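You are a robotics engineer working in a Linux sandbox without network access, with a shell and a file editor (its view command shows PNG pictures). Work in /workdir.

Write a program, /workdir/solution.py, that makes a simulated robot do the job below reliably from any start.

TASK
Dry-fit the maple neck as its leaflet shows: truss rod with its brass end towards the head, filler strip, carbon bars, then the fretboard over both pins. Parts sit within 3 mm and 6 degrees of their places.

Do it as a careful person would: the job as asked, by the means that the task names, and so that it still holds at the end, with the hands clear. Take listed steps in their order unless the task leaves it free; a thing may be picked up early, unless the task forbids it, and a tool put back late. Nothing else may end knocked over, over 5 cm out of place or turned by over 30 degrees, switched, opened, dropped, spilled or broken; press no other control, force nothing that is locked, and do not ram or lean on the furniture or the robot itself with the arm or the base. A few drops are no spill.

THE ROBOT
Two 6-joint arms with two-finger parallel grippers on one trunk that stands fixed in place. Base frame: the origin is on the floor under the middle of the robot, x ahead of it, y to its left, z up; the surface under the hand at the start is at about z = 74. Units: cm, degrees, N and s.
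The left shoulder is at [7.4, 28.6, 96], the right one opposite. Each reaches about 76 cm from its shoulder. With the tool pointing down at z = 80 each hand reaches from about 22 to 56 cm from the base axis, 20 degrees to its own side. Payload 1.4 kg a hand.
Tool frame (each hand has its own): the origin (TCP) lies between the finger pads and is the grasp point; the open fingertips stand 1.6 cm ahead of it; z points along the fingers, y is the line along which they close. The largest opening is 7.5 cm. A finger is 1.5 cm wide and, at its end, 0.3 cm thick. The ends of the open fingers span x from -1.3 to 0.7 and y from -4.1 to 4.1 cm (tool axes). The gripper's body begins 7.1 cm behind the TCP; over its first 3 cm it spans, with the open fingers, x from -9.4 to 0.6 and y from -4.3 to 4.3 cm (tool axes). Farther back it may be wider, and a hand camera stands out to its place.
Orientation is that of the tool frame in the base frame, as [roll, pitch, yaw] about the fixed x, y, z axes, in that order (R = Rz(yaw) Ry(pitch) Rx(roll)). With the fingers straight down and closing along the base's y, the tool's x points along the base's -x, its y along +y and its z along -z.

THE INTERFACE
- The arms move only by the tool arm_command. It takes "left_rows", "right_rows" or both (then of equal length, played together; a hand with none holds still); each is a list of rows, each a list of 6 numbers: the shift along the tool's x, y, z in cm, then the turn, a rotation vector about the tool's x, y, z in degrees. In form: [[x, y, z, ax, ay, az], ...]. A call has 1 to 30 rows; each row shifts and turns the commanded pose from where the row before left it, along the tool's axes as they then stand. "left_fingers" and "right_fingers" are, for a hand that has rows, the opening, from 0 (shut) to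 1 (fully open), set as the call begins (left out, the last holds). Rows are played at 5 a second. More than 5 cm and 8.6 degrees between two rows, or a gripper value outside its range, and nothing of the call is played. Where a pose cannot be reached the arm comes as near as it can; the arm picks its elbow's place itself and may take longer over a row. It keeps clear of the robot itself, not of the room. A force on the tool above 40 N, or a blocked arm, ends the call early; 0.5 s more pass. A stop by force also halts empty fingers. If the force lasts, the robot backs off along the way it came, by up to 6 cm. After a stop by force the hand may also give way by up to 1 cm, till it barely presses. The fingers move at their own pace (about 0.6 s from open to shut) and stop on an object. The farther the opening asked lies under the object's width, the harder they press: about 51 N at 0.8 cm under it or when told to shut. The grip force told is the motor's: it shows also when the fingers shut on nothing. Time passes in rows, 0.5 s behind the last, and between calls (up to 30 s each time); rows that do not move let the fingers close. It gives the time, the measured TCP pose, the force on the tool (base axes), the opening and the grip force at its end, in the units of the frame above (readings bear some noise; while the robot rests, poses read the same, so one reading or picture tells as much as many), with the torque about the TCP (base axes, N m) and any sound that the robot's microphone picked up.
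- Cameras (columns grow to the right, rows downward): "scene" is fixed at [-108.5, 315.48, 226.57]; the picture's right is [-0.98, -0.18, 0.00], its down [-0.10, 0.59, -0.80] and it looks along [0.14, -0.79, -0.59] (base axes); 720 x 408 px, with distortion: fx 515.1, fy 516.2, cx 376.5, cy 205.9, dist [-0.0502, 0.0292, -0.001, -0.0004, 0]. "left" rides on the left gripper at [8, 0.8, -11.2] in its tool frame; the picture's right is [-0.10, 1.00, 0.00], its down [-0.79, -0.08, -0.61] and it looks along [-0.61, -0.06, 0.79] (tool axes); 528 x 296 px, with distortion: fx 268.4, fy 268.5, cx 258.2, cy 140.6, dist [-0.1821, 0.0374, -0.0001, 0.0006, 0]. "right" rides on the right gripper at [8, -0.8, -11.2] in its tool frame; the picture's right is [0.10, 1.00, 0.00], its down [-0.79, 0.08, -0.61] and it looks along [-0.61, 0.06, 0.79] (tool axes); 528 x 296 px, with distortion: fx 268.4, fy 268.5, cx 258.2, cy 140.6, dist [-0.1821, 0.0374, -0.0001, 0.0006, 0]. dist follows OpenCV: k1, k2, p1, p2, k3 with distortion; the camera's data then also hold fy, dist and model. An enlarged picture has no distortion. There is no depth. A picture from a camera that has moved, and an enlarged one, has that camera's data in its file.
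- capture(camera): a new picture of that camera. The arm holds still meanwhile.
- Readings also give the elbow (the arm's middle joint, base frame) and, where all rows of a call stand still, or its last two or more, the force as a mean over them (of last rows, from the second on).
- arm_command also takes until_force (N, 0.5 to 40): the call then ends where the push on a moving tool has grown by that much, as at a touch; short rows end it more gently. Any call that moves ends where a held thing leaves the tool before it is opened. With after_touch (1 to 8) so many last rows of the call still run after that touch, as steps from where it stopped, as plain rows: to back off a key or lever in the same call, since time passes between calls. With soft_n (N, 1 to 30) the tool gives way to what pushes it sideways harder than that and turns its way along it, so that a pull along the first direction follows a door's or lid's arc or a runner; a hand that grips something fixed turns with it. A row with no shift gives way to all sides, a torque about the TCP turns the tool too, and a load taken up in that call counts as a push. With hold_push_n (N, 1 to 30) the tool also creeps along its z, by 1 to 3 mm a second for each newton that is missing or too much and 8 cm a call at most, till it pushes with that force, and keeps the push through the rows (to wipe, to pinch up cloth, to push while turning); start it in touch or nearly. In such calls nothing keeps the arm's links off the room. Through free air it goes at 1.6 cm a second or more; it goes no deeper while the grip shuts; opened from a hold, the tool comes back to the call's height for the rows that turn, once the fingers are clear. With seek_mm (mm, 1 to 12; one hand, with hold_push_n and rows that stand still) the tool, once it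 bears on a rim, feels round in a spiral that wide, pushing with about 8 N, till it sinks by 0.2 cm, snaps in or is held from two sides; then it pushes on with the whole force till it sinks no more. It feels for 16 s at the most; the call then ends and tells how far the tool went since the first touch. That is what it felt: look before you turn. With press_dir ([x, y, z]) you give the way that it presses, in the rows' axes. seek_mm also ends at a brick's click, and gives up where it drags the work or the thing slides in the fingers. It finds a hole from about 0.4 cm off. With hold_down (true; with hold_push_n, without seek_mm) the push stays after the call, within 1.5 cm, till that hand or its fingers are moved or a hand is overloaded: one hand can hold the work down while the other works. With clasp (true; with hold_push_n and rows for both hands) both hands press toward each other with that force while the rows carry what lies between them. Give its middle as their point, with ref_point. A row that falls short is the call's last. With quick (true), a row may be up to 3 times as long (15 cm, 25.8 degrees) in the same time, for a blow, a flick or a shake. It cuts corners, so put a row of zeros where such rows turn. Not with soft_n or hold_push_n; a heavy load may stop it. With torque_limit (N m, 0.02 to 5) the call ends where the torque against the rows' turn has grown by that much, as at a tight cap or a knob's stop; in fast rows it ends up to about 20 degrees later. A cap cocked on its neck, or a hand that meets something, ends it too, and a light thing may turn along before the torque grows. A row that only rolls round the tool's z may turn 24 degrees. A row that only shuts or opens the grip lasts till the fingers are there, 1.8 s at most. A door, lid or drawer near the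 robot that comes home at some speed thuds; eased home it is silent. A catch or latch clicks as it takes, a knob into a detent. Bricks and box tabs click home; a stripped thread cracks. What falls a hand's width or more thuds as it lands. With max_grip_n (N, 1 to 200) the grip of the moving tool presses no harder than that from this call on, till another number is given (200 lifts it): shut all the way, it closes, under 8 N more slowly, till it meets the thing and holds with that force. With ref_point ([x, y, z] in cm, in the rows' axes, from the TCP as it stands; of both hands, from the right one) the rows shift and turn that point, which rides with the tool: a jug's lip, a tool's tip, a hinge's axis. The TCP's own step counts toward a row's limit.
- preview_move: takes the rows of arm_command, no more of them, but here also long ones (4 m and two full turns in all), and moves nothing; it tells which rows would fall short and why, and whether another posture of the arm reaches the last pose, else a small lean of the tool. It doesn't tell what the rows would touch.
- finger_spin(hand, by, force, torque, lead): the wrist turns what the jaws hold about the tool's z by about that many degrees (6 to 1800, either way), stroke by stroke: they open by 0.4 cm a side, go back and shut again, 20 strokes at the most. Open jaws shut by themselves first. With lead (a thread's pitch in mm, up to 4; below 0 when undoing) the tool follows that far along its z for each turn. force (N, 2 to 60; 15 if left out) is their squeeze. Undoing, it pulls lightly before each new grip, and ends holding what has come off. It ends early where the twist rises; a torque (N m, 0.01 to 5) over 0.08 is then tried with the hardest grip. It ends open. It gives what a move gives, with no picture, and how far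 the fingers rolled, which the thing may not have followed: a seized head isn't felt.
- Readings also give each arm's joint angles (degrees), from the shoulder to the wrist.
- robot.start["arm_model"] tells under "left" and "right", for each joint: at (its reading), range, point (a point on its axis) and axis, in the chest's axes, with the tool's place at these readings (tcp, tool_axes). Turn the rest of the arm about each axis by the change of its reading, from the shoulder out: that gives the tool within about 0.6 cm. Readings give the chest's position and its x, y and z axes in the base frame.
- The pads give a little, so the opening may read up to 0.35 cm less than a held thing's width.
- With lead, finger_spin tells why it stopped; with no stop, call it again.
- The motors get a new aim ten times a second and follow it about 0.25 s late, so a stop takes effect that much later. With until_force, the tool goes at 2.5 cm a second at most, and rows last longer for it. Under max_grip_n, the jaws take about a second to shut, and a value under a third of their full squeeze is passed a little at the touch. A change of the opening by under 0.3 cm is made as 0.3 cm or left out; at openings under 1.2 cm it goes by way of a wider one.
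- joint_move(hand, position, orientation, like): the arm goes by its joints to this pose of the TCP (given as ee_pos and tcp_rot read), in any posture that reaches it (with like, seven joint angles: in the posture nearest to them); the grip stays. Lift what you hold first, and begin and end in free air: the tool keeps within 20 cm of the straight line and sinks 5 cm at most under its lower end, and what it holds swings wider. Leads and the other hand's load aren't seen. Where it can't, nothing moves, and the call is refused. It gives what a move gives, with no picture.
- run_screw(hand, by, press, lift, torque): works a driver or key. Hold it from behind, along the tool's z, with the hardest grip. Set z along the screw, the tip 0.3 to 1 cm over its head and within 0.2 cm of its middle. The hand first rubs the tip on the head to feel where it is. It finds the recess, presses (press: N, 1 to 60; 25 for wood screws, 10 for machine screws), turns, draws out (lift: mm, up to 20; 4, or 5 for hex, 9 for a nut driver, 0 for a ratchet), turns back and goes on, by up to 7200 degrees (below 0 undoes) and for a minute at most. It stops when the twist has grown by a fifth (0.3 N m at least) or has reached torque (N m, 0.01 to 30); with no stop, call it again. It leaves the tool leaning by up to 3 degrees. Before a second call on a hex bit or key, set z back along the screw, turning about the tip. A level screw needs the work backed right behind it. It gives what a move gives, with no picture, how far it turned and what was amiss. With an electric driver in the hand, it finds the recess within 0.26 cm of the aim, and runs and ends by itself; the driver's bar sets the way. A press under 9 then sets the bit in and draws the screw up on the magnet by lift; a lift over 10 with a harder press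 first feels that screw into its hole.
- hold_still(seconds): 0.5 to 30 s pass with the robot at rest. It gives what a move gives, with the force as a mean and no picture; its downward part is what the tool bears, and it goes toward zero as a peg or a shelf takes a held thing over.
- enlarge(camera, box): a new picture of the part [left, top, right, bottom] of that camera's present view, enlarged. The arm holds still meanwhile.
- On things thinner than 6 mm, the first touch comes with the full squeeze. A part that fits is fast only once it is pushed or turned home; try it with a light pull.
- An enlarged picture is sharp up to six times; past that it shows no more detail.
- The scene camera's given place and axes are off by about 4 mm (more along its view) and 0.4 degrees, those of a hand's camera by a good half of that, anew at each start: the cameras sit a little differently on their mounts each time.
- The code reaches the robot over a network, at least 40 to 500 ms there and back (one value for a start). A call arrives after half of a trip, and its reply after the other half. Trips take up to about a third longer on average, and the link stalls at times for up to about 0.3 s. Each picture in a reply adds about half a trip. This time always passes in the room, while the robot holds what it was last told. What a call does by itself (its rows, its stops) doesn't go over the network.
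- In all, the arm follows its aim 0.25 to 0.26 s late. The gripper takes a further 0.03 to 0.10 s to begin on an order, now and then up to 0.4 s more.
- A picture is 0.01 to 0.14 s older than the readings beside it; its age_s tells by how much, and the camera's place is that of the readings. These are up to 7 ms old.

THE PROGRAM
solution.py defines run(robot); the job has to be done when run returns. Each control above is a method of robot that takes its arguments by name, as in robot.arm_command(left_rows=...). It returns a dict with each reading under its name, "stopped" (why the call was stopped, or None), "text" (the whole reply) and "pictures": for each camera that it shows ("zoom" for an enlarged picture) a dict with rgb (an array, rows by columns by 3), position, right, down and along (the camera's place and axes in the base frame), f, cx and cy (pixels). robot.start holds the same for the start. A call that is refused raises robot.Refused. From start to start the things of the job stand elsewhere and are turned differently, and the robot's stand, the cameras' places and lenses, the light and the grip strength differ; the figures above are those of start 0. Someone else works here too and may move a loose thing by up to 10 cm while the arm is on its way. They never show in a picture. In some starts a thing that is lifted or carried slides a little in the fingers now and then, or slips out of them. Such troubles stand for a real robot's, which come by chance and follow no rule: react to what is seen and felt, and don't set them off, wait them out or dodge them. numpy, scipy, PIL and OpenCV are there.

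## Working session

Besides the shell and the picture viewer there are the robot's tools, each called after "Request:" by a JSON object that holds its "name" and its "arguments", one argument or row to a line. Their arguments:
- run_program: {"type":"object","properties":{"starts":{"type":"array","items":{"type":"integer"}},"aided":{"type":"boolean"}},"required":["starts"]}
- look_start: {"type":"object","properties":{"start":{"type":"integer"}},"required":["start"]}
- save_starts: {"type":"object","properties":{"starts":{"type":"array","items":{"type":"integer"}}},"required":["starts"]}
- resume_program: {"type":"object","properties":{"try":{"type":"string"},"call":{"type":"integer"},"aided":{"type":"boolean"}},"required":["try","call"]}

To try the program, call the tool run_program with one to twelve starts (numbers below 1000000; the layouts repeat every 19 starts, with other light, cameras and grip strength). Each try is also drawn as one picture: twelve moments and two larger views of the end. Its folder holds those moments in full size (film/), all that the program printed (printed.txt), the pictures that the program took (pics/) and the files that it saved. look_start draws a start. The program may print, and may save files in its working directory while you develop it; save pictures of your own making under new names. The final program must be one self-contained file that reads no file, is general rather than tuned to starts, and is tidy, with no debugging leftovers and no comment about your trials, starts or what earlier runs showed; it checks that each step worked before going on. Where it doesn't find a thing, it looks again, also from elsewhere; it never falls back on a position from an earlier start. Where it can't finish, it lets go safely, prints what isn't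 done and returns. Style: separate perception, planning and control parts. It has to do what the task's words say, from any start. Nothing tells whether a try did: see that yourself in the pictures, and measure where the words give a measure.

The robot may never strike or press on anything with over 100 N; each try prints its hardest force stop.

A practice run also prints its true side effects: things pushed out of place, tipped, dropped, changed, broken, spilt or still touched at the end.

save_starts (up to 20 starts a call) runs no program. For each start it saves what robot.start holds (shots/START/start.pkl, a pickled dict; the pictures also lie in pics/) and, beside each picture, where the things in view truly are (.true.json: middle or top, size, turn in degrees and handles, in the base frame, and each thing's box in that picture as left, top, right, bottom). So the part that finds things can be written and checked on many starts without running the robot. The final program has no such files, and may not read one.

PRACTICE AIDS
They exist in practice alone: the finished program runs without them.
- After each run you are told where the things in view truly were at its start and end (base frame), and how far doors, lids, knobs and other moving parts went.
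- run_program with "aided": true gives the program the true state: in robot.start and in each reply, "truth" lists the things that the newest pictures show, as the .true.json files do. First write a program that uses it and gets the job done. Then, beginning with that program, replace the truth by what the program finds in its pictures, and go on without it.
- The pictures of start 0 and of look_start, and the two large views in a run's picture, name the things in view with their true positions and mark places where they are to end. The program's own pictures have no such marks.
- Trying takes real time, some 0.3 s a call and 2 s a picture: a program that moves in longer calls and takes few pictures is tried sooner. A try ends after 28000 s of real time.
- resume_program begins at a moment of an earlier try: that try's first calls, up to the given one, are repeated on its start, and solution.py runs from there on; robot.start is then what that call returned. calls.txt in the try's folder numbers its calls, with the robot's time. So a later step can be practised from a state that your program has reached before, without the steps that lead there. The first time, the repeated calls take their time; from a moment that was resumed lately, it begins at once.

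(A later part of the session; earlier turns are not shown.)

```bash
cd /workdir/dev && cat c3_vision.py c4_belief.py
```

```text
# ======================================================================================
# Perception 1: fitting a shape's edges to a picture
# ======================================================================================

class Picture:
    def __init__(self, data):
        self.rgb = cv2.GaussianBlur(np.asarray(data["rgb"], np.float32), (0, 0), 0.7)
        self.size = np.array(self.rgb.shape[1::-1])
        self.focal = np.array([data["f"], data.get("fy") or data["f"]])
        self.centre = np.array([data["cx"], data["cy"]]) - 0.5
        self.dist = data.get("dist")
        axes = np.transpose([data["right"], data["down"], data["along"]])
        self.told_pose = frame(data["position"], Rotation.from_matrix(axes).as_matrix())

    def project(self, points):
        """Pixels of points in the camera's axes; far outside the picture for points out of view."""
        xy = points[..., :2] / np.maximum(points[..., 2:], 1e-3)
        r2 = (xy ** 2).sum(axis=-1, keepdims=True)
        if self.dist is not None:
            k1, k2, p1, p2, k3 = self.dist
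            r = np.minimum(r2, 3.0)
            skewed = 2 * xy * (xy @ [[p2], [p1]]) + r * [p2, p1]
            xy = xy * (1 + r * (k1 + r * (k2 + r * k3))) + skewed
        return np.where((r2 < 3.0) & (points[..., 2:] > 1), xy * self.focal + self.centre, -1e4)

    def contains(self, pixels, border=0):
        return ((pixels >= border) & (pixels <= self.size - 1 - border)).all(axis=-1)

    def colours(self, pixels):
        flat = pixels.reshape(-1, 2).astype(np.float32)
        grid = np.r_[flat, np.zeros((-len(flat) % 500 + 500, 2), np.float32)].reshape(-1, 500, 2)
        found = cv2.remap(self.rgb, grid, None, cv2.INTER_LINEAR, borderMode=cv2.BORDER_REPLICATE)
        return found.reshape(-1, 3)[:len(flat)].reshape(*pixels.shape[:-1], 3)


class EdgeSamples:
    """Spaced points of a shape's visible edges, with the colour steps found across each of them."""

    STEP = 0.5  # pixels between the places tried across an edge

    def __init__(self, picture, shape, pose, hidden):
        """pose is the shape's in the camera's axes; hidden tells which points in these axes are covered."""
        points = apply(pose, shape.points)
        pixels = picture.project(points)
        facing = np.einsum("nfk,nk->nf", shape.faces @ pose[:3, :3].T, -unit(points)).max(axis=1) > 0.08
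        slant = np.abs((np.cross(shape.along, shape.inward) @ pose[:3, :3].T * unit(points)).sum(axis=1))
        resolved = shape.finest * (slant + 1e-9) * picture.focal[0] > 1.6 * points[:, 2]
        index = np.flatnonzero(facing & resolved & picture.contains(pixels, 4))
        walked = np.cumsum(np.minimum(np.linalg.norm(np.diff(pixels[index], axis=0, prepend=0), axis=1), 20))
        spacing = np.where(shape.long[index], 9, 2.5)
        index = index[(np.diff(walked // spacing, prepend=-1) != 0) | (np.diff(shape.edge[index], prepend=-1) != 0)]
        index = index[~hidden(points[index])]
        for solid in shape.screens:
            index = index[~solid.blocks(inverse(pose)[:3, 3], shape.points[index], 0.05)]

        self.picture, self.shape, self.index, self.count = picture, shape, index, len(index)
        self.pixels, self.long = pixels[index], shape.long[index]
        self.tangents = unit(self.pixels_at(pose, 0.01 * shape.along[index]) - self.pixels)
        self.normals = self.tangents @ [[0, 1], [-1, 0]]
        inward = self.pixels_at(pose, 0.01 * shape.inward[index]) - self.pixels
        self.normals *= np.where((inward * self.normals).sum(axis=1) < 0, -1, 1)[:, None]
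        self.rates = self.rates_at(pose)
        # The points of one edge err together, so a long edge counts as a few independent points only.
        company = np.bincount(shape.edge[index], minlength=1)[shape.edge[index]]
        self.share = np.minimum(1, np.where(self.long, 4, 2) / np.maximum(company, 1))
        self.error = np.hypot(0.3, shape.tolerance * picture.focal[0] / points[index, 2])

    def pixels_at(self, pose, shift=0):
        return self.picture.project(apply(pose, self.shape.points[self.index] + shift))

    def offsets_at(self, pose):
        return ((self.pixels_at(pose) - self.pixels) * self.normals).sum(axis=1)

    def rates_at(self, pose):
        """How far each point moves across its edge, in pixels, for a twist in the shape's axes."""
        here = self.offsets_at(pose)
        slope = np.transpose([((self.pixels_at(pose, 1e-3 * axis) - self.pixels) * self.normals).sum(axis=1) - here
                              for axis in np.eye(3)]) / 1e-3
        return np.c_[slope, np.cross(self.shape.points[self.index], slope)]

    def scan(self, reach):
        """Finds the steps within reach pixels: their strength (0 to 1) and exact offset for each place tried."""
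        half = int(reach / self.STEP) + 3
        self.places = np.arange(-half, half + 1) * self.STEP
        lines = self.pixels[:, None] + self.places[:, None] * self.normals[:, None]
        sideways = (self.tangents * np.where(self.long, 2.0, 0.6)[:, None])[:, None]
        profile = sum(self.picture.colours(lines + k * sideways) for k in (-1, 0, 1)) / 3
        change = np.gradient(profile, self.STEP, axis=1)
        step = self.shape.step[self.index, None]
        slope = np.where(step.any(axis=2), (change * step).sum(axis=2), np.sqrt((change ** 2).mean(axis=2)))
        before, after = np.roll(slope, 1, axis=1), np.roll(slope, -1, axis=1)
        peak = (slope >= before) & (slope > after) & (slope > 1.2) & self.picture.contains(lines, 1)
        peak[:, [0, -1]] = False
        contrast = np.maximum(slope, 0) / (profile.mean(axis=2) + 25)
        self.strength = peak * contrast ** 2 / (contrast ** 2 + 0.05 ** 2)
        self.exact = self.places + peak * self.STEP * (before - after) / 2 / np.minimum(before + after - 2 * slope, -1e-6)

    def pull(self, width):
        """Tables for each place: how much edge lies within about width pixels, and where."""
        kernel = np.exp(-0.5 * ((self.places[:, None] - self.places) / width) ** 2)
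        amount = self.strength @ kernel
        return amount, (self.strength * self.exact) @ kernel / (amount + 1e-9)

    def look_up(self, table, offsets):
        columns = np.clip(np.rint((offsets - self.places[0]) / self.STEP).astype(int), 0, len(self.places) - 1)
        return table[np.arange(self.count), columns]

    def information(self, weights, rates=None):
        rates = self.rates if rates is None else rates
        return rates.T @ (rates * (weights * self.share / self.error ** 2)[:, None])

    def best_twist(self, mean, spread, starts, reach):
        """Draws each start to the edges near it, and gives the twist that then fits best."""
        self.scan(reach)
        twists, prior = starts, np.linalg.inv(spread)
        squares = (self.rates[:, :, None] * self.rates[:, None, :]).reshape(-1, 36)
        finest = max(0.8, np.median(self.error))
        for width in np.geomspace(max(finest, min(reach / 6, 4)), finest, 3):
            amount, target = self.pull(width)
            for _ in range(3):
                offsets = twists @ self.rates.T
                near = self.look_up(amount, offsets)
                weights = near / (near + 0.25) * np.sqrt(self.share) / width ** 2
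                normal = (weights @ squares).reshape(-1, 6, 6) + prior
                drawn = (weights * self.look_up(target, offsets)) @ self.rates + prior @ mean
                twists = np.linalg.solve(normal, drawn[..., None])[..., 0]
        fit = np.minimum(self.look_up(amount, twists @ self.rates.T), 1) @ np.sqrt(self.share)
        return twists[np.argmax(fit - 0.25 * (((twists - mean) @ prior) * (twists - mean)).sum(axis=1))]

    def match(self):
        """Pairs each point with the step that lies on it, if there is one."""
        self.scan(3 * self.error.max() + 1)
        closeness = self.strength * np.exp(-0.5 * (self.exact / (0.5 + self.error[:, None])) ** 2)
        rows, columns = np.arange(self.count), closeness.argmax(axis=1)
        self.found, self.weights = self.exact[rows, columns], closeness[rows, columns]
        self.quality, self.end_quality = self.matched(self.index >= 0), self.matched(~self.long)
        self.evidence = np.sqrt(self.share) @ (np.minimum(1, 2.5 * self.weights) - 0.6)

    def matched(self, chosen):
        """The share of these points that lie on a step; NaN if they are too few to tell."""
        if chosen.sum() < 8:
            return np.nan
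        return np.average(np.minimum(1, 2.5 * self.weights[chosen]), weights=np.sqrt(self.share[chosen]))


def fit_shape(picture, shape, pose, spread, hidden):
    """The shape's pose that fits the picture best, near pose (spread: covariance of a twist), and its matches."""
    random = np.random.default_rng(0)
    best, open_spread = pose, spread
    for _ in range(4):
        samples = EdgeSamples(picture, shape, best, hidden)
        if samples.count < 8:
            return None, None
        doubt = np.sqrt(((samples.rates @ open_spread) * samples.rates).sum(axis=1))
        reach = np.clip(3 * np.percentile(doubt, 95) + 2, 4, 70)
        starts = random.multivariate_normal(np.zeros(6), 1.5 * open_spread, int(np.clip(12 * reach - 40, 4, 400)))
        starts[0] = 0
        back = inverse(best) @ pose
        twist = samples.best_twist(np.r_[back[:3, 3], turn_of(back)], spread, starts, reach)
        best = best @ frame(twist[:3], twist[3:])
        if reach < 6:
            break
        # The long edges are now in place; what they leave open is searched again.
        open_spread = np.linalg.inv(np.linalg.inv(open_spread) + 0.02 * samples.information(samples.long)
                                    + 1e-3 * samples.information(~samples.long))
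    samples = EdgeSamples(picture, shape, best, hidden)
    if samples.count < 8:
        return None, None
    samples.match()
    return best, samples


# ======================================================================================
# Perception 2: one estimate (a Kalman filter) of the arms' errors and the things' poses
# ======================================================================================

# What a picture shows of a thing: nothing; long edges, but no end where one should be; long edges only; an end too.
ABSENT, ENDLESS, SIDES, WHOLE = range(4)


class Body:
    """A rigid thing. Its pose is anchor, in its holder's tool axes or the base's, changed by a twist of the state."""

    def __init__(self, name, kind, shape, size=(0, 0, 0), seat=(0, 0, 0), depth=0.0, balance=0.0):
        self.name, self.kind, self.shape = name, kind, shape
        self.length, self.width, self.height = size
        self.seat = np.array(seat, float)  # where its origin belongs, in the neck's axes
        self.depth = depth                 # how far the fingertips reach down its sides
        self.balance = balance             # the x of its centre of mass
        self.anchor, self.holder, self.slot = None, None, None
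        self.fitted = False

    def axis(self, count=15):
        return np.linspace(-0.5, 0.5, count)[:, None] * self.length * X_AXIS

    def end_patch(self, end, span):
        """Points round one end of the body, and so far along it."""
        return np.array([(end * (self.length / 2 - x), y, 0) for x in np.linspace(-2.5, span, 8) for y in (-3.2, 3.2)])


class ArmState:
    """What the robot reports of one arm, and where its errors lie in the state."""

    SIZE = 30

    def __init__(self, start, hand, first):
        self.hand, self.chain = hand, Chain(start, hand)
        self.offsets, self.sag, self.play, self.slack, self.mount = (
            slice(k, k + 6) for k in range(first, first + self.SIZE, 6))
        self.side = np.zeros(6)  # the way that each joint last turned
        self.read(start)
        self.picture = self.lens = Picture(start["pictures"][hand])
        self.told_mount = inverse(self.told) @ self.picture.told_pose
        self.tips = Body("fingertips", "fingertips", fingertip_shape())
        self.tips.anchor, self.tips.holder = np.eye(4), hand

    def read(self, reply):
        turn = Rotation.from_euler("xyz", reply[self.hand + "_tcp_rot"], degrees=True).as_matrix()
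        self.told = frame(reply[self.hand + "_ee_pos"], turn)
        self.motors = rad(reply[self.hand + "_joint angles"])[Chain.MOVING]
        self.gap = reply[self.hand + "_finger_gap"]


class Belief:
    OFFSET = rad([2.0, 1.5, 1.5, 3.0, 3.0, 3.0])        # joint zero errors
    SAG = rad([0.0, 0.17, 0.1, 0.3, 0.5, 0.0])          # bending for each N m of weight
    SAG_DOUBT = rad([0.01, 0.15, 0.2, 0.5, 1.0, 0.3])
    SLACK = rad([0.2, 0, 0, 0, 0.03, 0.03])             # how far a link stays behind its motor
    SLACK_DOUBT = rad([0.08, 0.01, 0.01, 0.01, 0.08, 0.08])
    PLAY = rad([0.13, 0.08, 0.1, 0.15, 0.15, 0.18])     # the part that changes from move to move
    MOUNT = np.r_[0.2, 0.2, 0.3, rad([0.3] * 3)]

    def __init__(self, start, bodies):
        self.arms = {hand: ArmState(start, hand, ArmState.SIZE * k) for k, hand in enumerate(HANDS)}
        self.bodies = bodies
        for k, body in enumerate(bodies):
            body.slot = slice(2 * ArmState.SIZE + 6 * k, 2 * ArmState.SIZE + 6 * k + 6)
        self.state = np.zeros(bodies[-1].slot.stop)
        self.spread = np.eye(len(self.state))
        for arm in self.arms.values():
            self.state[arm.sag], self.state[arm.slack] = self.SAG, self.SLACK
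            for slot, doubt in ((arm.offsets, self.OFFSET), (arm.sag, self.SAG_DOUBT), (arm.play, self.PLAY),
                                (arm.slack, self.SLACK_DOUBT), (arm.mount, self.MOUNT)):
                self.spread[slot, slot] = np.diag(doubt ** 2)

    def saved(self):
        return self.state.copy(), self.spread.copy()

    def restore(self, saved):
        self.state, self.spread = (values.copy() for values in saved)

    # ---- the arms

    def read(self, reply):
        for arm in self.arms.values():
            before = arm.motors
            arm.read(reply)
            self.shake(arm.hand, np.exp(-np.abs(arm.motors - before).max() / rad(3)))

    def shake(self, hand, kept, scale=1):
        """Keeps only this share of what is known of the arm's play."""
        play = self.arms[hand].play
        self.state[play] *= kept
        self.spread[play] *= kept
        self.spread[:, play] *= kept
        self.spread[play, play] += np.diag((1 - kept ** 2) * (scale * self.PLAY) ** 2)

    def joints(self, hand):
        """The arm's posture: the motors' readings without the slack."""
        arm = self.arms[hand]
        return arm.motors - self.state[arm.slack] * arm.side

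    def true_joints(self, hand, joints=None):
        arm = self.arms[hand]
        joints = self.joints(hand) if joints is None else joints
        return joints + self.state[arm.offsets] + self.state[arm.play] + self.state[arm.sag] * arm.chain.weight_torques(joints)

    def tool(self, hand):
        arm = self.arms[hand]
        true, read = arm.chain.forward(np.array([self.true_joints(hand), arm.motors]))
        return true @ inverse(read) @ arm.told

    def mount(self, hand):
        arm = self.arms[hand]
        return arm.told_mount @ frame(*self.state[arm.mount].reshape(2, 3))

    def camera(self, hand):
        return self.tool(hand) @ self.mount(hand)

    def tool_rates(self, hand):
        """The twist of the tool, about the base's origin, for each entry of the state."""
        arm = self.arms[hand]
        rates, twists = np.zeros((6, len(self.state))), arm.chain.twists(self.true_joints(hand))
        rates[:, arm.offsets] = rates[:, arm.play] = twists
        rates[:, arm.sag] = twists * arm.chain.weight_torques(arm.motors)
        rates[:, arm.slack] = -twists * arm.side
        return rates

    # ---- the things

    def local(self, body):
        return body.anchor @ frame(*self.state[body.slot].reshape(2, 3)) if body.slot else body.anchor

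    def pose(self, body):
        return self.tool(body.holder) @ self.local(body) if body.holder else self.local(body)

    def body_rates(self, body):
        rates = self.tool_rates(body.holder) if body.holder else np.zeros((6, len(self.state)))
        if body.slot:
            rates[:, body.slot] += adjoint(self.pose(body))
        return rates

    def held(self, hand):
        return [body for body in self.bodies if body.holder == hand]

    def in_fingers(self, hand, body):
        return -0.3 < self.arms[hand].gap - body.width < 0.3 + 0.1 * body.width

    def put(self, body, pose, doubt):
        """Forgets what was known of the body; it is now thought to lie at pose."""
        body.anchor, body.holder = pose, None
        self.state[body.slot] = self.spread[body.slot] = self.spread[:, body.slot] = 0
        self.loosen(body, doubt)

    def loosen(self, body, doubt):
        """The body may have moved by about so many cm along and degrees round its own axes."""
        self.spread[body.slot, body.slot] += np.diag(np.r_[doubt[:3], rad(doubt[3:])] ** 2 + 1e-10)

    def hand_over(self, body, holder):
        """From now on the body moves with this hand, or (None) stays where it is."""
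        pose, rates = self.pose(body), self.body_rates(body)
        change = np.eye(len(self.state))
        change[body.slot] = adjoint(inverse(pose)) @ (rates - self.tool_rates(holder) if holder else rates)
        self.spread = change @ self.spread @ change.T
        body.anchor, body.holder = inverse(self.tool(holder)) @ pose if holder else pose, holder
        self.state[body.slot] = 0

    def learn(self, rates, surprise, doubt):
        """Takes in a measurement that is linear in the state."""
        gain = self.spread @ rates.T @ np.linalg.inv(rates @ self.spread @ rates.T + np.diag(np.square(doubt)))
        self.state = self.state + gain @ surprise
        self.spread = self.spread - gain @ rates @ self.spread

    # ---- pictures

    def take(self, hand, data):
        arm = self.arms[hand]
        arm.picture = Picture(data)
        arm.told = arm.picture.told_pose @ inverse(arm.told_mount)
        return arm.picture

    def hider(self, hand, bodies=()):
        """A test of which points, in the axes of this hand's camera, are covered by the robot or by these things."""
        camera = self.camera(hand)
        solids = [(self.pose(body), solid, 0.03) for body in bodies for solid in body.shape.solids]
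        solids.append((np.eye(4), BEAM, 0.5))
        for arm in self.arms.values():
            tool, margin = self.tool(arm.hand), 0.15 if arm.hand == hand else 0.4
            solids.append((tool, GRIPPER_BODY, margin))
            solids += [(tool @ frame(side * arm.gap / 2 * Y_AXIS), solid, margin)
                       for side in FINGERS for solid in FINGERS[side]]
        solids = [(inverse(pose) @ camera, solid, margin) for pose, solid, margin in solids]

        balls = np.concatenate([arm.chain.balls(self.true_joints(arm.hand))[:12 if arm.hand == hand else 17]
                                for arm in self.arms.values()])
        centres = apply(inverse(camera), balls[:, :3])

        def hidden(points):
            nearest = np.clip(unit(points) @ centres.T, 0, np.linalg.norm(points, axis=1, keepdims=True))
            by_arms = ((centres ** 2).sum(axis=1) - 2 * nearest * (unit(points) @ centres.T) + nearest ** 2 < balls[:, 3] ** 2)
            by_solids = [solid.blocks(pose[:3, 3], apply(pose, points), margin) for pose, solid, margin in solids]
            return by_arms.any(axis=1) | np.any(by_solids, axis=0)
        return hidden

    def relative(self, hand, body):
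        """The body's pose in the camera's axes, and its twist there for each entry of the state."""
        pose, camera = self.pose(body), self.camera(hand)
        rates = self.body_rates(body) - self.tool_rates(hand)
        rates[:, self.arms[hand].mount] -= adjoint(camera)
        return inverse(camera) @ pose, adjoint(inverse(pose)) @ rates

    def match(self, hand, body, slide=0.0):
        """Seeks the body's edges in the hand's last picture, as far out as it is in doubt."""
        pose, rates = self.relative(hand, body)
        spread = rates @ self.spread @ rates.T + np.diag([slide ** 2, 0, 0, 0, 0, 0]) + 1e-9 * np.eye(6)
        others = [other for other in self.bodies if other is not body and other.anchor is not None and not other.fitted]
        hidden = self.hider(hand, others) if body.slot else lambda points: np.zeros(len(points), bool)
        return fit_shape(self.arms[hand].picture, body.shape, pose, spread, hidden)[1]

    def absorb(self, hand, body, samples):
        """Corrects the estimate by matched edges."""
        before = self.state
        for round_ in range(5):
            pose, rates = self.relative(hand, body)
            miss = samples.found - samples.offsets_at(pose)
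            weights = samples.weights / (1 + (miss / (2 * samples.error)) ** 2) if round_ > 1 else samples.weights
            moves = samples.rates_at(pose)
            information = samples.information(weights, moves)
            wanted = moves.T @ (weights * samples.share / samples.error ** 2 * miss)
            gain = self.spread @ rates.T @ np.linalg.inv(np.eye(6) + information @ rates @ self.spread @ rates.T)
            self.state = before + gain @ (wanted + information @ rates @ (self.state - before))
        self.spread = self.spread - gain @ information @ rates @ self.spread
        self.spread = (self.spread + self.spread.T) / 2
        # A large correction spoils the linear picture of what has been measured before; that counts as more play.
        jolt = max(np.abs(self.state - before)[arm.offsets].max() for arm in self.arms.values())
        for arm in self.arms.values():
            self.spread[arm.play, arm.play] += (0.15 * jolt) ** 2 * np.eye(6)

    def observe(self, hand, body, enough):
        """Fits the body in the hand's last picture, and tells what of it is there; None if it is out of view."""
        samples = self.match(hand, body)
        if samples is None:
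            return None
        if samples.quality < enough:
            return ABSENT
        if body.kind != "neck" and samples.end_quality < 0.7:
            slid = self.match(hand, body, 1.0)
            if slid is not None and slid.quality >= enough and slid.end_quality > max(0.55, samples.end_quality + 0.2):
                self.loosen(body, (1.0, 0, 0, 0, 0, 0))
                samples = slid
        if samples.end_quality < 0.5:
            samples.weights = samples.weights * samples.long
        self.absorb(hand, body, samples)
        return SIDES if np.isnan(samples.end_quality) else WHOLE if samples.end_quality >= 0.5 else ENDLESS
```

```bash
cd /workdir/dev && cat c5_find.py c6_plan.py
```

```text
# ======================================================================================
# Perception 3: finding the things in a view from above, made from the pictures
# ======================================================================================

class TopView:
    """Log colours of the table as seen from above, for things at a given height. Rows go along y, columns along x."""

    CELL = 0.23
    CORNER = np.array([5.0, -72.0])
    SHAPE = (628, 348)

    def __init__(self, height):
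        rows, columns = np.indices(self.SHAPE)
        self.points = np.dstack([self.CORNER + self.CELL * np.dstack([columns, rows]), np.full(self.SHAPE, height)])
        self.colour = np.zeros((*self.SHAPE, 3), np.float32)
        self.detail = np.zeros(self.SHAPE, np.float32)

    def add(self, picture, camera, hidden):
        """Each place keeps the colour of the picture that shows it in most detail."""
        points = apply(inverse(camera), self.points)
        pixels = picture.project(points)
        coarse = points[2::4, 2::4]
        covered = hidden(coarse.reshape(-1, 3)).reshape(coarse.shape[:2])
        covered = cv2.resize(covered.astype(np.float32), self.SHAPE[::-1]) > 0
        detail = picture.focal[0] * (camera[2, 3] - self.points[0, 0, 2]) / (points ** 2).sum(axis=2)
        detail *= picture.contains(pixels, 1) & ~covered & (detail > 2.6)
        colour = np.log(picture.colours(pixels) + 10)
        green = (detail > 0) & (colour[..., 1] > colour[..., 0] - 0.02) & (colour @ [0.5, -1, 0.5] < -0.1)
        if green.sum() > 500:
            colour -= np.median(colour[green], axis=0)  # relative to the table, so that the light's tint drops out
            better = detail > self.detail
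            self.colour[better], self.detail[better] = colour[better], detail[better]

    def colours_at(self, pose, points):
        cells = np.rint((apply(pose, points)[:, 1::-1] - self.CORNER[::-1]) / self.CELL).astype(int)
        return self.colour[tuple(np.clip(cells, 0, np.subtract(self.SHAPE, 1)).T)]

    def sweep(self, pattern, length, count):
        """The best places for a long straight thing, as (score, pose); pattern rates its cross-section from 0 to 1."""
        seen = (self.detail > 0).astype(np.float32)
        if not seen.any():
            return []
        centre, radius = cv2.minEnclosingCircle(cv2.convexHull(cv2.findNonZero(seen)))
        size, cells = 2 * int(radius) + 41, int(length / self.CELL) | 1
        found = []
        for angle in rad(np.arange(0, 180, 1.5)):
            turn = rotation(angle * Z_AXIS)[:2, :2]
            warp = np.c_[turn, centre - turn @ [size // 2, size // 2]]
            values, known = (cv2.warpAffine(layer, warp, (size, size), flags=cv2.INTER_LINEAR | cv2.WARP_INVERSE_MAP)
                             for layer in (self.colour, seen))
            rating = np.clip(pattern(*cv2.split(cv2.blur(values, (5, 1)))), 0, 1)
            rating = (cv2.dilate(rating, np.ones((3, 1))) - 0.4) * (cv2.erode(known, np.ones((7, 5))) > 0.99)
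            inner, outer = (cv2.boxFilter(rating, -1, (n, 1), normalize=False) for n in (cells, cells + 16))
            score = cv2.blur((2 * inner - outer) / (0.6 * cells), (3, 3))
            for _ in range(count):
                _, top, _, (column, row) = cv2.minMaxLoc(score)
                score[max(row - 7, 0):row + 8] = -1
                place = self.CORNER + self.CELL * warp @ [column, row, 1]
                found.append((top, frame((*place, self.points[0, 0, 2]), angle * Z_AXIS)))
        best = []
        for score, pose in sorted(found, key=lambda item: -item[0]):
            if score > 0.15 and len(best) < count and not any(overlap(pose, other, length) for _, other in best):
                best.append((score, pose))
        return best


def overlap(pose, other, length):
    """Whether two long things would lie along one another."""
    points = apply(inverse(other) @ pose, np.linspace(-0.5, 0.5, 21)[:, None] * length * X_AXIS)
    return ((np.abs(points[:, 1]) < 1.1) & (np.abs(points[:, 0]) < length / 2)).mean() > 0.3


def reversed_pose(pose):
    return pose @ frame(turn=np.pi * Z_AXIS)


def aside(layer, cells):
    return np.roll(layer, cells, axis=0)


def ridge(layer, cells=5):
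    return layer - np.maximum(aside(layer, cells), aside(layer, -cells))


def neck_pattern(red, green, blue):
    """Three dark channels between four bright lands."""
    groove = ridge(-(red + green) / 2, 3)
    return np.minimum(groove, np.minimum(aside(groove, 6), aside(groove, -6))) / 0.15


def rod_pattern(red, green, blue):
    return np.minimum(ridge(blue - red), blue - red - 0.15) / 0.25


def filler_pattern(red, green, blue):
    return np.minimum(ridge(red - green), red - green - 0.25) / 0.2


def bar_pattern(red, green, blue):
    """Black, or grey where it mirrors the light, and not the shaded side of something coloured."""
    colour = cv2.dilate(np.maximum(red - green - 0.5, blue - red - 0.45), np.ones((5, 1)))
    return np.minimum(np.maximum(ridge(-green) / 0.25, ridge(blue - green) / 0.09), -colour / 0.08)


def board_pattern(red, green, blue):
    tint = (red + blue) / 2 - green
    inside = np.minimum(aside(tint, 8), aside(tint, -8))
    return np.minimum(inside - np.maximum(aside(tint, 16), aside(tint, -16)) + 0.04, inside - 0.12) / 0.12


def candidates(view, kind, ahead=X_AXIS):
    """The poses at which a thing of this kind may lie, the likeliest first. It points ahead unless it shows otherwise."""
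    pattern, length, count, least = {
        "neck": (neck_pattern, 37.2, 2, 0.15), "rod": (rod_pattern, 38.1, 2, 0.4), "filler": (filler_pattern, 40.6, 3, 0.4),
        "bar": (bar_pattern, 37.0, 6, 0.4), "board": (board_pattern, NECK_LENGTH, 2, 0.35)}[kind]
    poses = [pose if pose[:3, 0] @ ahead > 0 else reversed_pose(pose)
             for score, pose in view.sweep(pattern, length, count) if score > least]
    patch = np.array([(x, y, 0) for x in (-0.3, 0, 0.3) for y in (-0.3, 0, 0.3)])

    def brass(pose):
        return np.sort(view.colours_at(pose, 2 * patch + (NUT_X - SLEEVE_X) * X_AXIS) @ YELLOWER)[-3:].mean()

    def dots(pose):
        return np.mean([view.colours_at(pose, patch + (*dot, 0))[:, 2].max() for dot in DOTS])

    if kind == "rod":
        poses = [reversed_pose(pose) if brass(reversed_pose(pose)) > brass(pose) + 0.2 else pose for pose in poses]
        return [pose @ frame(-SLEEVE_X * X_AXIS) for pose in poses]
    if kind == "board":
        return [max(pose, reversed_pose(pose), key=dots) for pose in poses]
    return poses


# ======================================================================================
# Planning: postures, routes, viewpoints and grips
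# ======================================================================================

OPENING = 1.6   # the fingers come down on a part this much wider than it is
HOOK_GAP = 0.6  # shut fingers that are to pull on an edge come down this far behind it


def other(hand):
    return HANDS[hand == "left"]


def grid(*ranges):
    return [values.ravel() for values in np.meshgrid(*ranges, indexing="ij")]


class Planner:
    def __init__(self, belief, neck):
        self.belief, self.neck = belief, neck

    # ---- postures

    def posture(self, hand, tool):
        """The posture at which the tool truly has this pose; NaN where it is out of reach."""
        chain = self.belief.arms[hand].chain
        joints = true = chain.inverse(tool)
        for _ in range(2):
            joints = joints + true - self.belief.true_joints(hand, joints)
        usable = (chain.room(joints).min(axis=-1) > 0) & (true[..., 2] > chain.low[2] - rad(5))
        return np.where(usable[..., None], joints, np.nan)

    def strain(self, hand, joints):
        """A cost that rises near the joints' limits and near the trunk; infinite for postures that cannot be used."""
        chain = self.belief.arms[hand].chain
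        gap = np.nan_to_num(self.trunk_gap(chain.balls(joints)), nan=-1)
        cost = np.exp(-chain.room(joints) / rad([8, 8, 7, 5, 8, 5])) @ [1, 1, 6, 1, 1, 1] + np.exp(-gap)
        return np.where(gap > -0.5, cost, np.inf)

    def parked(self, hand):
        return self.posture(hand, frame((28, 28 if hand == "left" else -28, 97), pointing_down(0)))

    def out_of_the_way(self, hand, others):
        """Postures high up at the arm's own side, the best first, that leave room for the other arm at any of its."""
        x, y, z, facing, lean = grid((18, 23, 28), (22, 28, 34, 40), (97, 103), rad([-30, 0, 30]), rad([0, 25]))
        joints = self.posture(hand, pose_of(pointing_down(facing, lean), np.c_[x, y if hand == "left" else -y, z]))
        joints = joints[np.isfinite(self.strain(hand, joints))]
        joints = joints[self.room_gap(self.balls(hand, joints)) > 0]
        cost = self.strain(hand, joints) + 3 * np.exp(-self.arm_gap(hand, joints, others) / 2)
        return joints[np.argsort(cost + np.abs(joints - self.parked(hand)).max(axis=1))]

    def small_step(self, hand, points, shift, tolerance, wrist_only=False):
        """Joint turns that shift a held part's end (x, y, z) and its middle (y, z), given in the neck's axes.

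        Each turn errs by a share of itself. The shoulder and the elbow also stick and jump, most when they turn back,
        so they take part only where the other joints alone would do worse. The part's roll is left nearly free.
        """
        arm = self.belief.arms[hand]
        twists, axes = arm.chain.twists(self.belief.true_joints(hand)), self.belief.pose(self.neck)[:3, :3].T
        at_end, at_middle = (axes @ (twists[:3] - skew(point) @ twists[3:]) for point in points)
        rates = np.r_[at_end, at_middle[1:], axes[:1] @ twists[3:]] / np.r_[tolerance, rad(2.5)][:, None]
        wanted, effect = np.r_[np.divide(shift, tolerance), np.zeros(7)], np.linalg.norm(rates, axis=0)
        options = []
        for sticky in ([(0, 0)] if wrist_only else itertools.product((0, 1), repeat=2)):
            system = np.r_[rates * np.r_[1, sticky, 1, 1, 1], np.diag(0.08 * effect)]
            turns = np.linalg.lstsq(system, wanted, rcond=None)[0]
            jumps = (effect * rad(np.where(turns * arm.side < 0, 0.3, 0.15)))[1:3] * sticky
            options.append((np.sum((system @ turns - wanted) ** 2) + jumps @ jumps, turns))
        return min(options, key=lambda option: option[0])[1]

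    # ---- room

    def balls(self, hand, joints=None):
        """Spheres round the arm and what it holds."""
        chain, true = self.belief.arms[hand].chain, self.belief.true_joints(hand, joints)
        balls = [chain.balls(true)]
        for body in self.belief.held(hand):
            centres = apply(chain.forward(true) @ self.belief.local(body), body.axis())
            balls.append(np.concatenate([centres, np.full_like(centres[..., :1], 1 + body.width / 2)], axis=-1))
        return np.concatenate(balls, axis=-2)

    def arm_gap(self, hand, joints, others):
        """The spare room between this arm at each posture and the other arm at any of its.

        It has to be there both truly and by the readings, which the robot's own guard goes by.
        """
        arms = self.belief.arms
        return np.minimum(clearance(self.balls(hand, joints), self.balls(other(hand), others)) - 0.7,
                          clearance(arms[hand].chain.balls(joints), arms[other(hand)].chain.balls(others)) - 2.7)

    @staticmethod
    def trunk_gap(balls):
        return np.min([solid.distance(balls[..., 8:, :3]) - balls[..., 8:, 3] for solid in TRUNK], axis=(0, -1))

    def outward(self):
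        """The sign of the neck's y on the side away from the robot."""
        return -np.sign(inverse(self.belief.pose(self.neck))[1, 3])

    def room_gap(self, balls):
        """How far the spheres stay above the things, and short of the leaflet and of the room beyond the head."""
        if self.neck.anchor is None:
            return (balls[..., 2] - balls[..., 3]).min(axis=-1) - TABLE_Z - 10
        x, y, z = np.moveaxis(apply(inverse(self.belief.pose(self.neck)), balls[..., 6:, :3]), -1, 0)
        return (np.minimum(np.minimum(z - 3.5, 14 - self.outward() * y), 39 - x) - balls[..., 6:, 3]).min(axis=-1)

    def hand_gap(self, tools, opening):
        """How far the fingers and the camera stay from the neck and its jig at these tool poses."""
        outline = [np.linspace(*solid.corners.reshape(2, 4, 3), 3).reshape(-1, 3) + side * opening / 2 * Y_AXIS
                   for side in FINGERS for solid in FINGERS[side]]
        points = apply(inverse(self.belief.pose(self.neck)) @ tools, np.concatenate([*outline, HAND_CAMERA.corners]))
        return np.min([solid.distance(points).min(axis=-1, initial=np.inf) for solid in self.neck.shape.solids], axis=0)

    def route(self, hand, goal):
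        """Postures that lead to the goal clear of the other arm, the trunk and the room; None if there are none."""
        here, chain = self.belief.joints(hand), self.belief.arms[hand].chain
        tools = chain.forward(self.belief.true_joints(hand, np.array([here, goal])))
        ups = list(self.posture(hand, frame((-4, 0, 6)) @ tools))
        ways = [[], ups[:1], ups[1:], ups]
        if self.belief.held(hand):  # a long part turns round high up, in the open
            places = apply(self.belief.pose(self.neck), [(x, self.outward() * y, 16) for y in (-8, -4, -12) for x in (0, -8, 8)])
            ways += [list(self.posture(hand, pose_of(tools[:, :3, :3], place))) for place in places]
        else:
            ways += [[self.parked(hand)], [ups[0], self.parked(hand), ups[1]]]
        for way in ways:
            way = np.array([here, *way, goal])
            if np.isnan(way).any():
                continue
            joints = np.linspace(way[:-1], way[1:], 14, axis=1).reshape(-1, 6)
            balls, arm_gaps = self.balls(hand, joints), self.arm_gap(hand, joints, self.belief.joints(other(hand)))
            gaps = np.array([self.trunk_gap(balls), self.trunk_gap(chain.balls(joints)), self.room_gap(balls)])
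            if (arm_gaps.min() > min(0, arm_gaps[0] - 0.3)
                    and (gaps.min(axis=1) > np.minimum(0, np.minimum(gaps[:, 0], gaps[:, -1]) - 0.7)).all()):
                return list(way[1:])
        return None

    # ---- viewpoints

    def viewpoints(self, hand, targets, bearings, others, distance, elevation):
        """Postures, the best first, whose camera sees the first two targets, and if possible the others.

        They stay in sight at any of the other arm's postures.
        """
        far, high, around, aside, tilt = grid(distance * np.array([1, 1.15, 1.35, 1.6, 1.9]), rad(np.arange(25, 76, 10)),
                                              rad(np.arange(0, 360, 15)), rad([-24, -12, 0, 12, 24]), rad([14, 19, 24]))
        off = np.abs((around[:, None] - bearings + np.pi) % (2 * np.pi) - np.pi).min(axis=1)
        cost = 2 * (far / distance - 1) + np.abs(high - rad(elevation)) / rad(30) + (off / rad(50)) ** 2 + np.abs(aside)
        eyes = targets[0] + far[:, None] * np.c_[np.cos(high) * np.cos(around), np.cos(high) * np.sin(around), np.sin(high)]
        turns = pointing_down(around + np.pi + aside, np.arctan(np.cos(aside) / np.tan(high)) - tilt)
        mount, lens = self.belief.mount(hand), self.belief.arms[hand].lens
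        tools = pose_of(turns, eyes - turns @ mount[:3, 3])
        pixels = lens.project(apply(inverse(tools @ mount), targets))
        past_fingers = pixels[..., 1] < lens.project(apply(inverse(mount), (TIP_X[1], 0, TIP_Z)))[1]
        unseen = ~(lens.contains(pixels, 14) & past_fingers).T
        joints = self.posture(hand, tools)
        cost += self.strain(hand, joints) + np.abs(np.nan_to_num(joints) - self.belief.joints(hand)).max(axis=1) / 8
        cost[unseen[:2].any(axis=0)] = np.inf
        best = np.argsort(cost)[:min(np.isfinite(cost).sum(), 1500)]
        avoid = self.balls(other(hand), others)[..., :21, :]
        sights = [np.linspace(eyes[best], target, 10, axis=1)[:, :-1] for target in targets]
        blocked = np.array([clearance(np.dstack([sight, 0 * sight[..., :1]]), avoid) < -1 for sight in sights])
        blocked |= unseen[:, best] | [BEAM.blocks(target, eyes[best], 1) for target in targets]
        gap = self.arm_gap(hand, joints[best], others)
        cost = cost[best] + 0.5 * blocked.sum(axis=0) + np.exp(1 - gap)
        good = (self.room_gap(self.balls(hand, joints[best])) > 0) & (gap > 1) & ~blocked[0]
        return joints[best[good]][np.argsort(cost[good])]

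    # ---- grips

    @staticmethod
    def grips(part, x, facing, lean, roll, depth):
        """Tool poses in the part's frame, at which the higher fingertip reaches this deep below the part's top."""
        turns = pointing_down(facing, lean, roll)
        tip = turns @ [np.mean(TIP_X), 0, TIP_Z]
        corner = np.abs(turns[:, 2, 0]) * np.ptp(TIP_X) / 2
        tip_z = corner - depth - part.width / 2 * np.abs(np.tan(roll))
        pad = tip - turns[:, :, 2] * ((tip_z + part.depth / 2) / turns[:, 2, 2])[:, None]
        return pose_of(turns, np.c_[x - pad[:, 0], -pad[:, 1], tip_z - tip[:, 2]])

    def choose_grip(self, part, pose):
        """The cost, hand and grip that take the part at this pose with most ease, and can set it on its seat if any can.

        The board may lie beyond the reach of a square grip, so askew ones count too, at a price. They go as deep as
        the table allows, and serve only to bring it nearer.
        """
        slants = (np.arange(-6, 6.1, 2), np.arange(-9, 10, 3), np.arange(-10, 11, 2.5)) if part.kind == "board" else ([0],) * 3
        facing, lean, shift, yaw, roll = grid((0, np.pi), rad(np.arange(-25, 46, 5)), slants[0], rad(slants[1]), rad(slants[2]))
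        askew = (roll != 0) | (yaw != 0)
        room = pose[2, 3] - TABLE_Z - 0.15 - (part.width + 0.7) * np.abs(np.tan(roll))
        depth = np.where(askew, np.minimum(room, 0.9), part.depth)
        grips = self.grips(part, part.balance + shift, facing + yaw, lean, roll, depth)
        price = (lean / rad(30)) ** 2 + np.abs(shift) / 1.5 + np.abs(yaw) / rad(2.5) + np.abs(roll) / rad(4) + (roll / rad(7)) ** 4 / 3
        price += np.where(askew, np.where(room > 0.5, 2, np.inf), 0)
        seat, best = self.belief.pose(self.neck) @ frame((*part.seat[:2], 1)), (np.inf, None, None)
        for hand in HANDS:
            # An arm that reaches along the neck has the least fine control over a part's place along it.
            along = unit((seat[:3, 3] - self.belief.arms[hand].chain.points[0]) * [1, 1, 0]) @ seat[:3, 0]
            cost = price + along ** 4 + self.strain(hand, self.posture(hand, pose @ grips))
            chosen = np.argsort(cost)[:min(np.isfinite(cost).sum(), 600)]
            chosen = chosen[self.hand_gap(pose @ grips[chosen], part.width + OPENING) > 0.3][:60]
            if len(chosen):
                tools = np.array([raised(seat, -1), raised(seat, 4), raised(pose, 3)]) @ grips[chosen, None]
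                cost = cost[chosen] + np.minimum(self.strain(hand, self.posture(hand, tools)), (10, 10, 3)).sum(axis=1) / 2
                best = min(best, (cost.min(), hand, grips[chosen[cost.argmin()]]), key=lambda item: item[0])
        return best

    def choose_swing(self, board):
        """Where to pull on the board's far edge, and its pose afterwards, if that makes it easier to take.

        Pulled on one side, it swings about its rest's support on the other, till its end is close to the jig.
        """
        pose = self.belief.pose(board)
        cost, swing = self.choose_grip(board, pose)[0] - 0.5, (None, None)
        if cost < 2.5:
            return swing
        far = -np.sign(inverse(pose)[1, 3])
        for side in (-1, 1):
            swung = pose @ turned_about(-side * SUPPORT_X * X_AXIS, rotation(np.outer(rad(np.arange(1, 17)), -0.5 * side * far * Z_AXIS)))
            ends = apply(inverse(self.belief.pose(self.neck)) @ swung, [(20 * side, -far * (2.63 - 0.28 * side), 0)])[:, 0]
            for new_pose in swung[np.abs(ends[:, 1]) > JIG_HALF_WIDTH + 0.1][-1:]:
                new_cost = self.choose_grip(board, new_pose)[0]
                if new_cost < cost:
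                    cost, swing = new_cost, ((9 * side, far * (2.63 - 0.13 * side)), new_pose)
        return swing

    def choose_hook(self, board, point):
        """The hand, and the pose in the board's frame, at which the shut fingers stand just behind this point of its edge."""
        facing, yaw, lean, roll = grid((0, np.pi), rad(np.arange(-30, 31, 10)), rad(np.arange(-30, 31, 6)), rad(np.arange(-40, 41, 4)))
        turns, far = pointing_down(facing + yaw, lean, roll), np.sign(point[1])
        ends = np.array([FINGERS[side][0].corners.reshape(2, 4, 3) for side in FINGERS])
        outline = np.linspace(ends[:, 0], ends[:, 1], 12).reshape(-1, 3) @ np.swapaxes(turns, 1, 2)
        height = -0.9 - outline[..., 2].min(axis=1)
        inner = np.where(outline[..., 2] + height[:, None] < 0, far * outline[..., 1], np.inf).min(axis=1)
        hooks = pose_of(turns, np.c_[point[0] - TIP_Z * turns[:, 0, 2], point[1] + far * (HOOK_GAP - inner), height])
        bulk = np.r_[FINGERS[1][-1].corners, FINGERS[-1][-1].corners, GRIPPER_BODY.corners, HAND_CAMERA.corners]
        price = (lean / rad(30)) ** 2 + (roll / rad(22)) ** 2 + (yaw / rad(30)) ** 2
        price[apply(hooks, bulk)[..., 2].min(axis=1) < 1] = np.inf
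        costs = np.array([price + self.strain(hand, self.posture(hand, self.belief.pose(board) @ hooks)) for hand in HANDS])
        hand, index = np.unravel_index(costs.argmin(), costs.shape)
        return (HANDS[hand], hooks[index]) if np.isfinite(costs.min()) else (None, None)

    def over(self, hand, tool, height):
        """A posture about this far over a tool pose, drawn in toward the shoulder if need be."""
        inward = unit((self.belief.arms[hand].chain.points[0] - tool[:3, 3]) * [1, 1, 0])
        joints = self.posture(hand, pose_of(np.eye(3), height * Z_AXIS + np.arange(0, 3, 0.15)[:, None] * inward) @ tool)
        return joints[np.argmax(np.isfinite(joints[:, 0]))]
```

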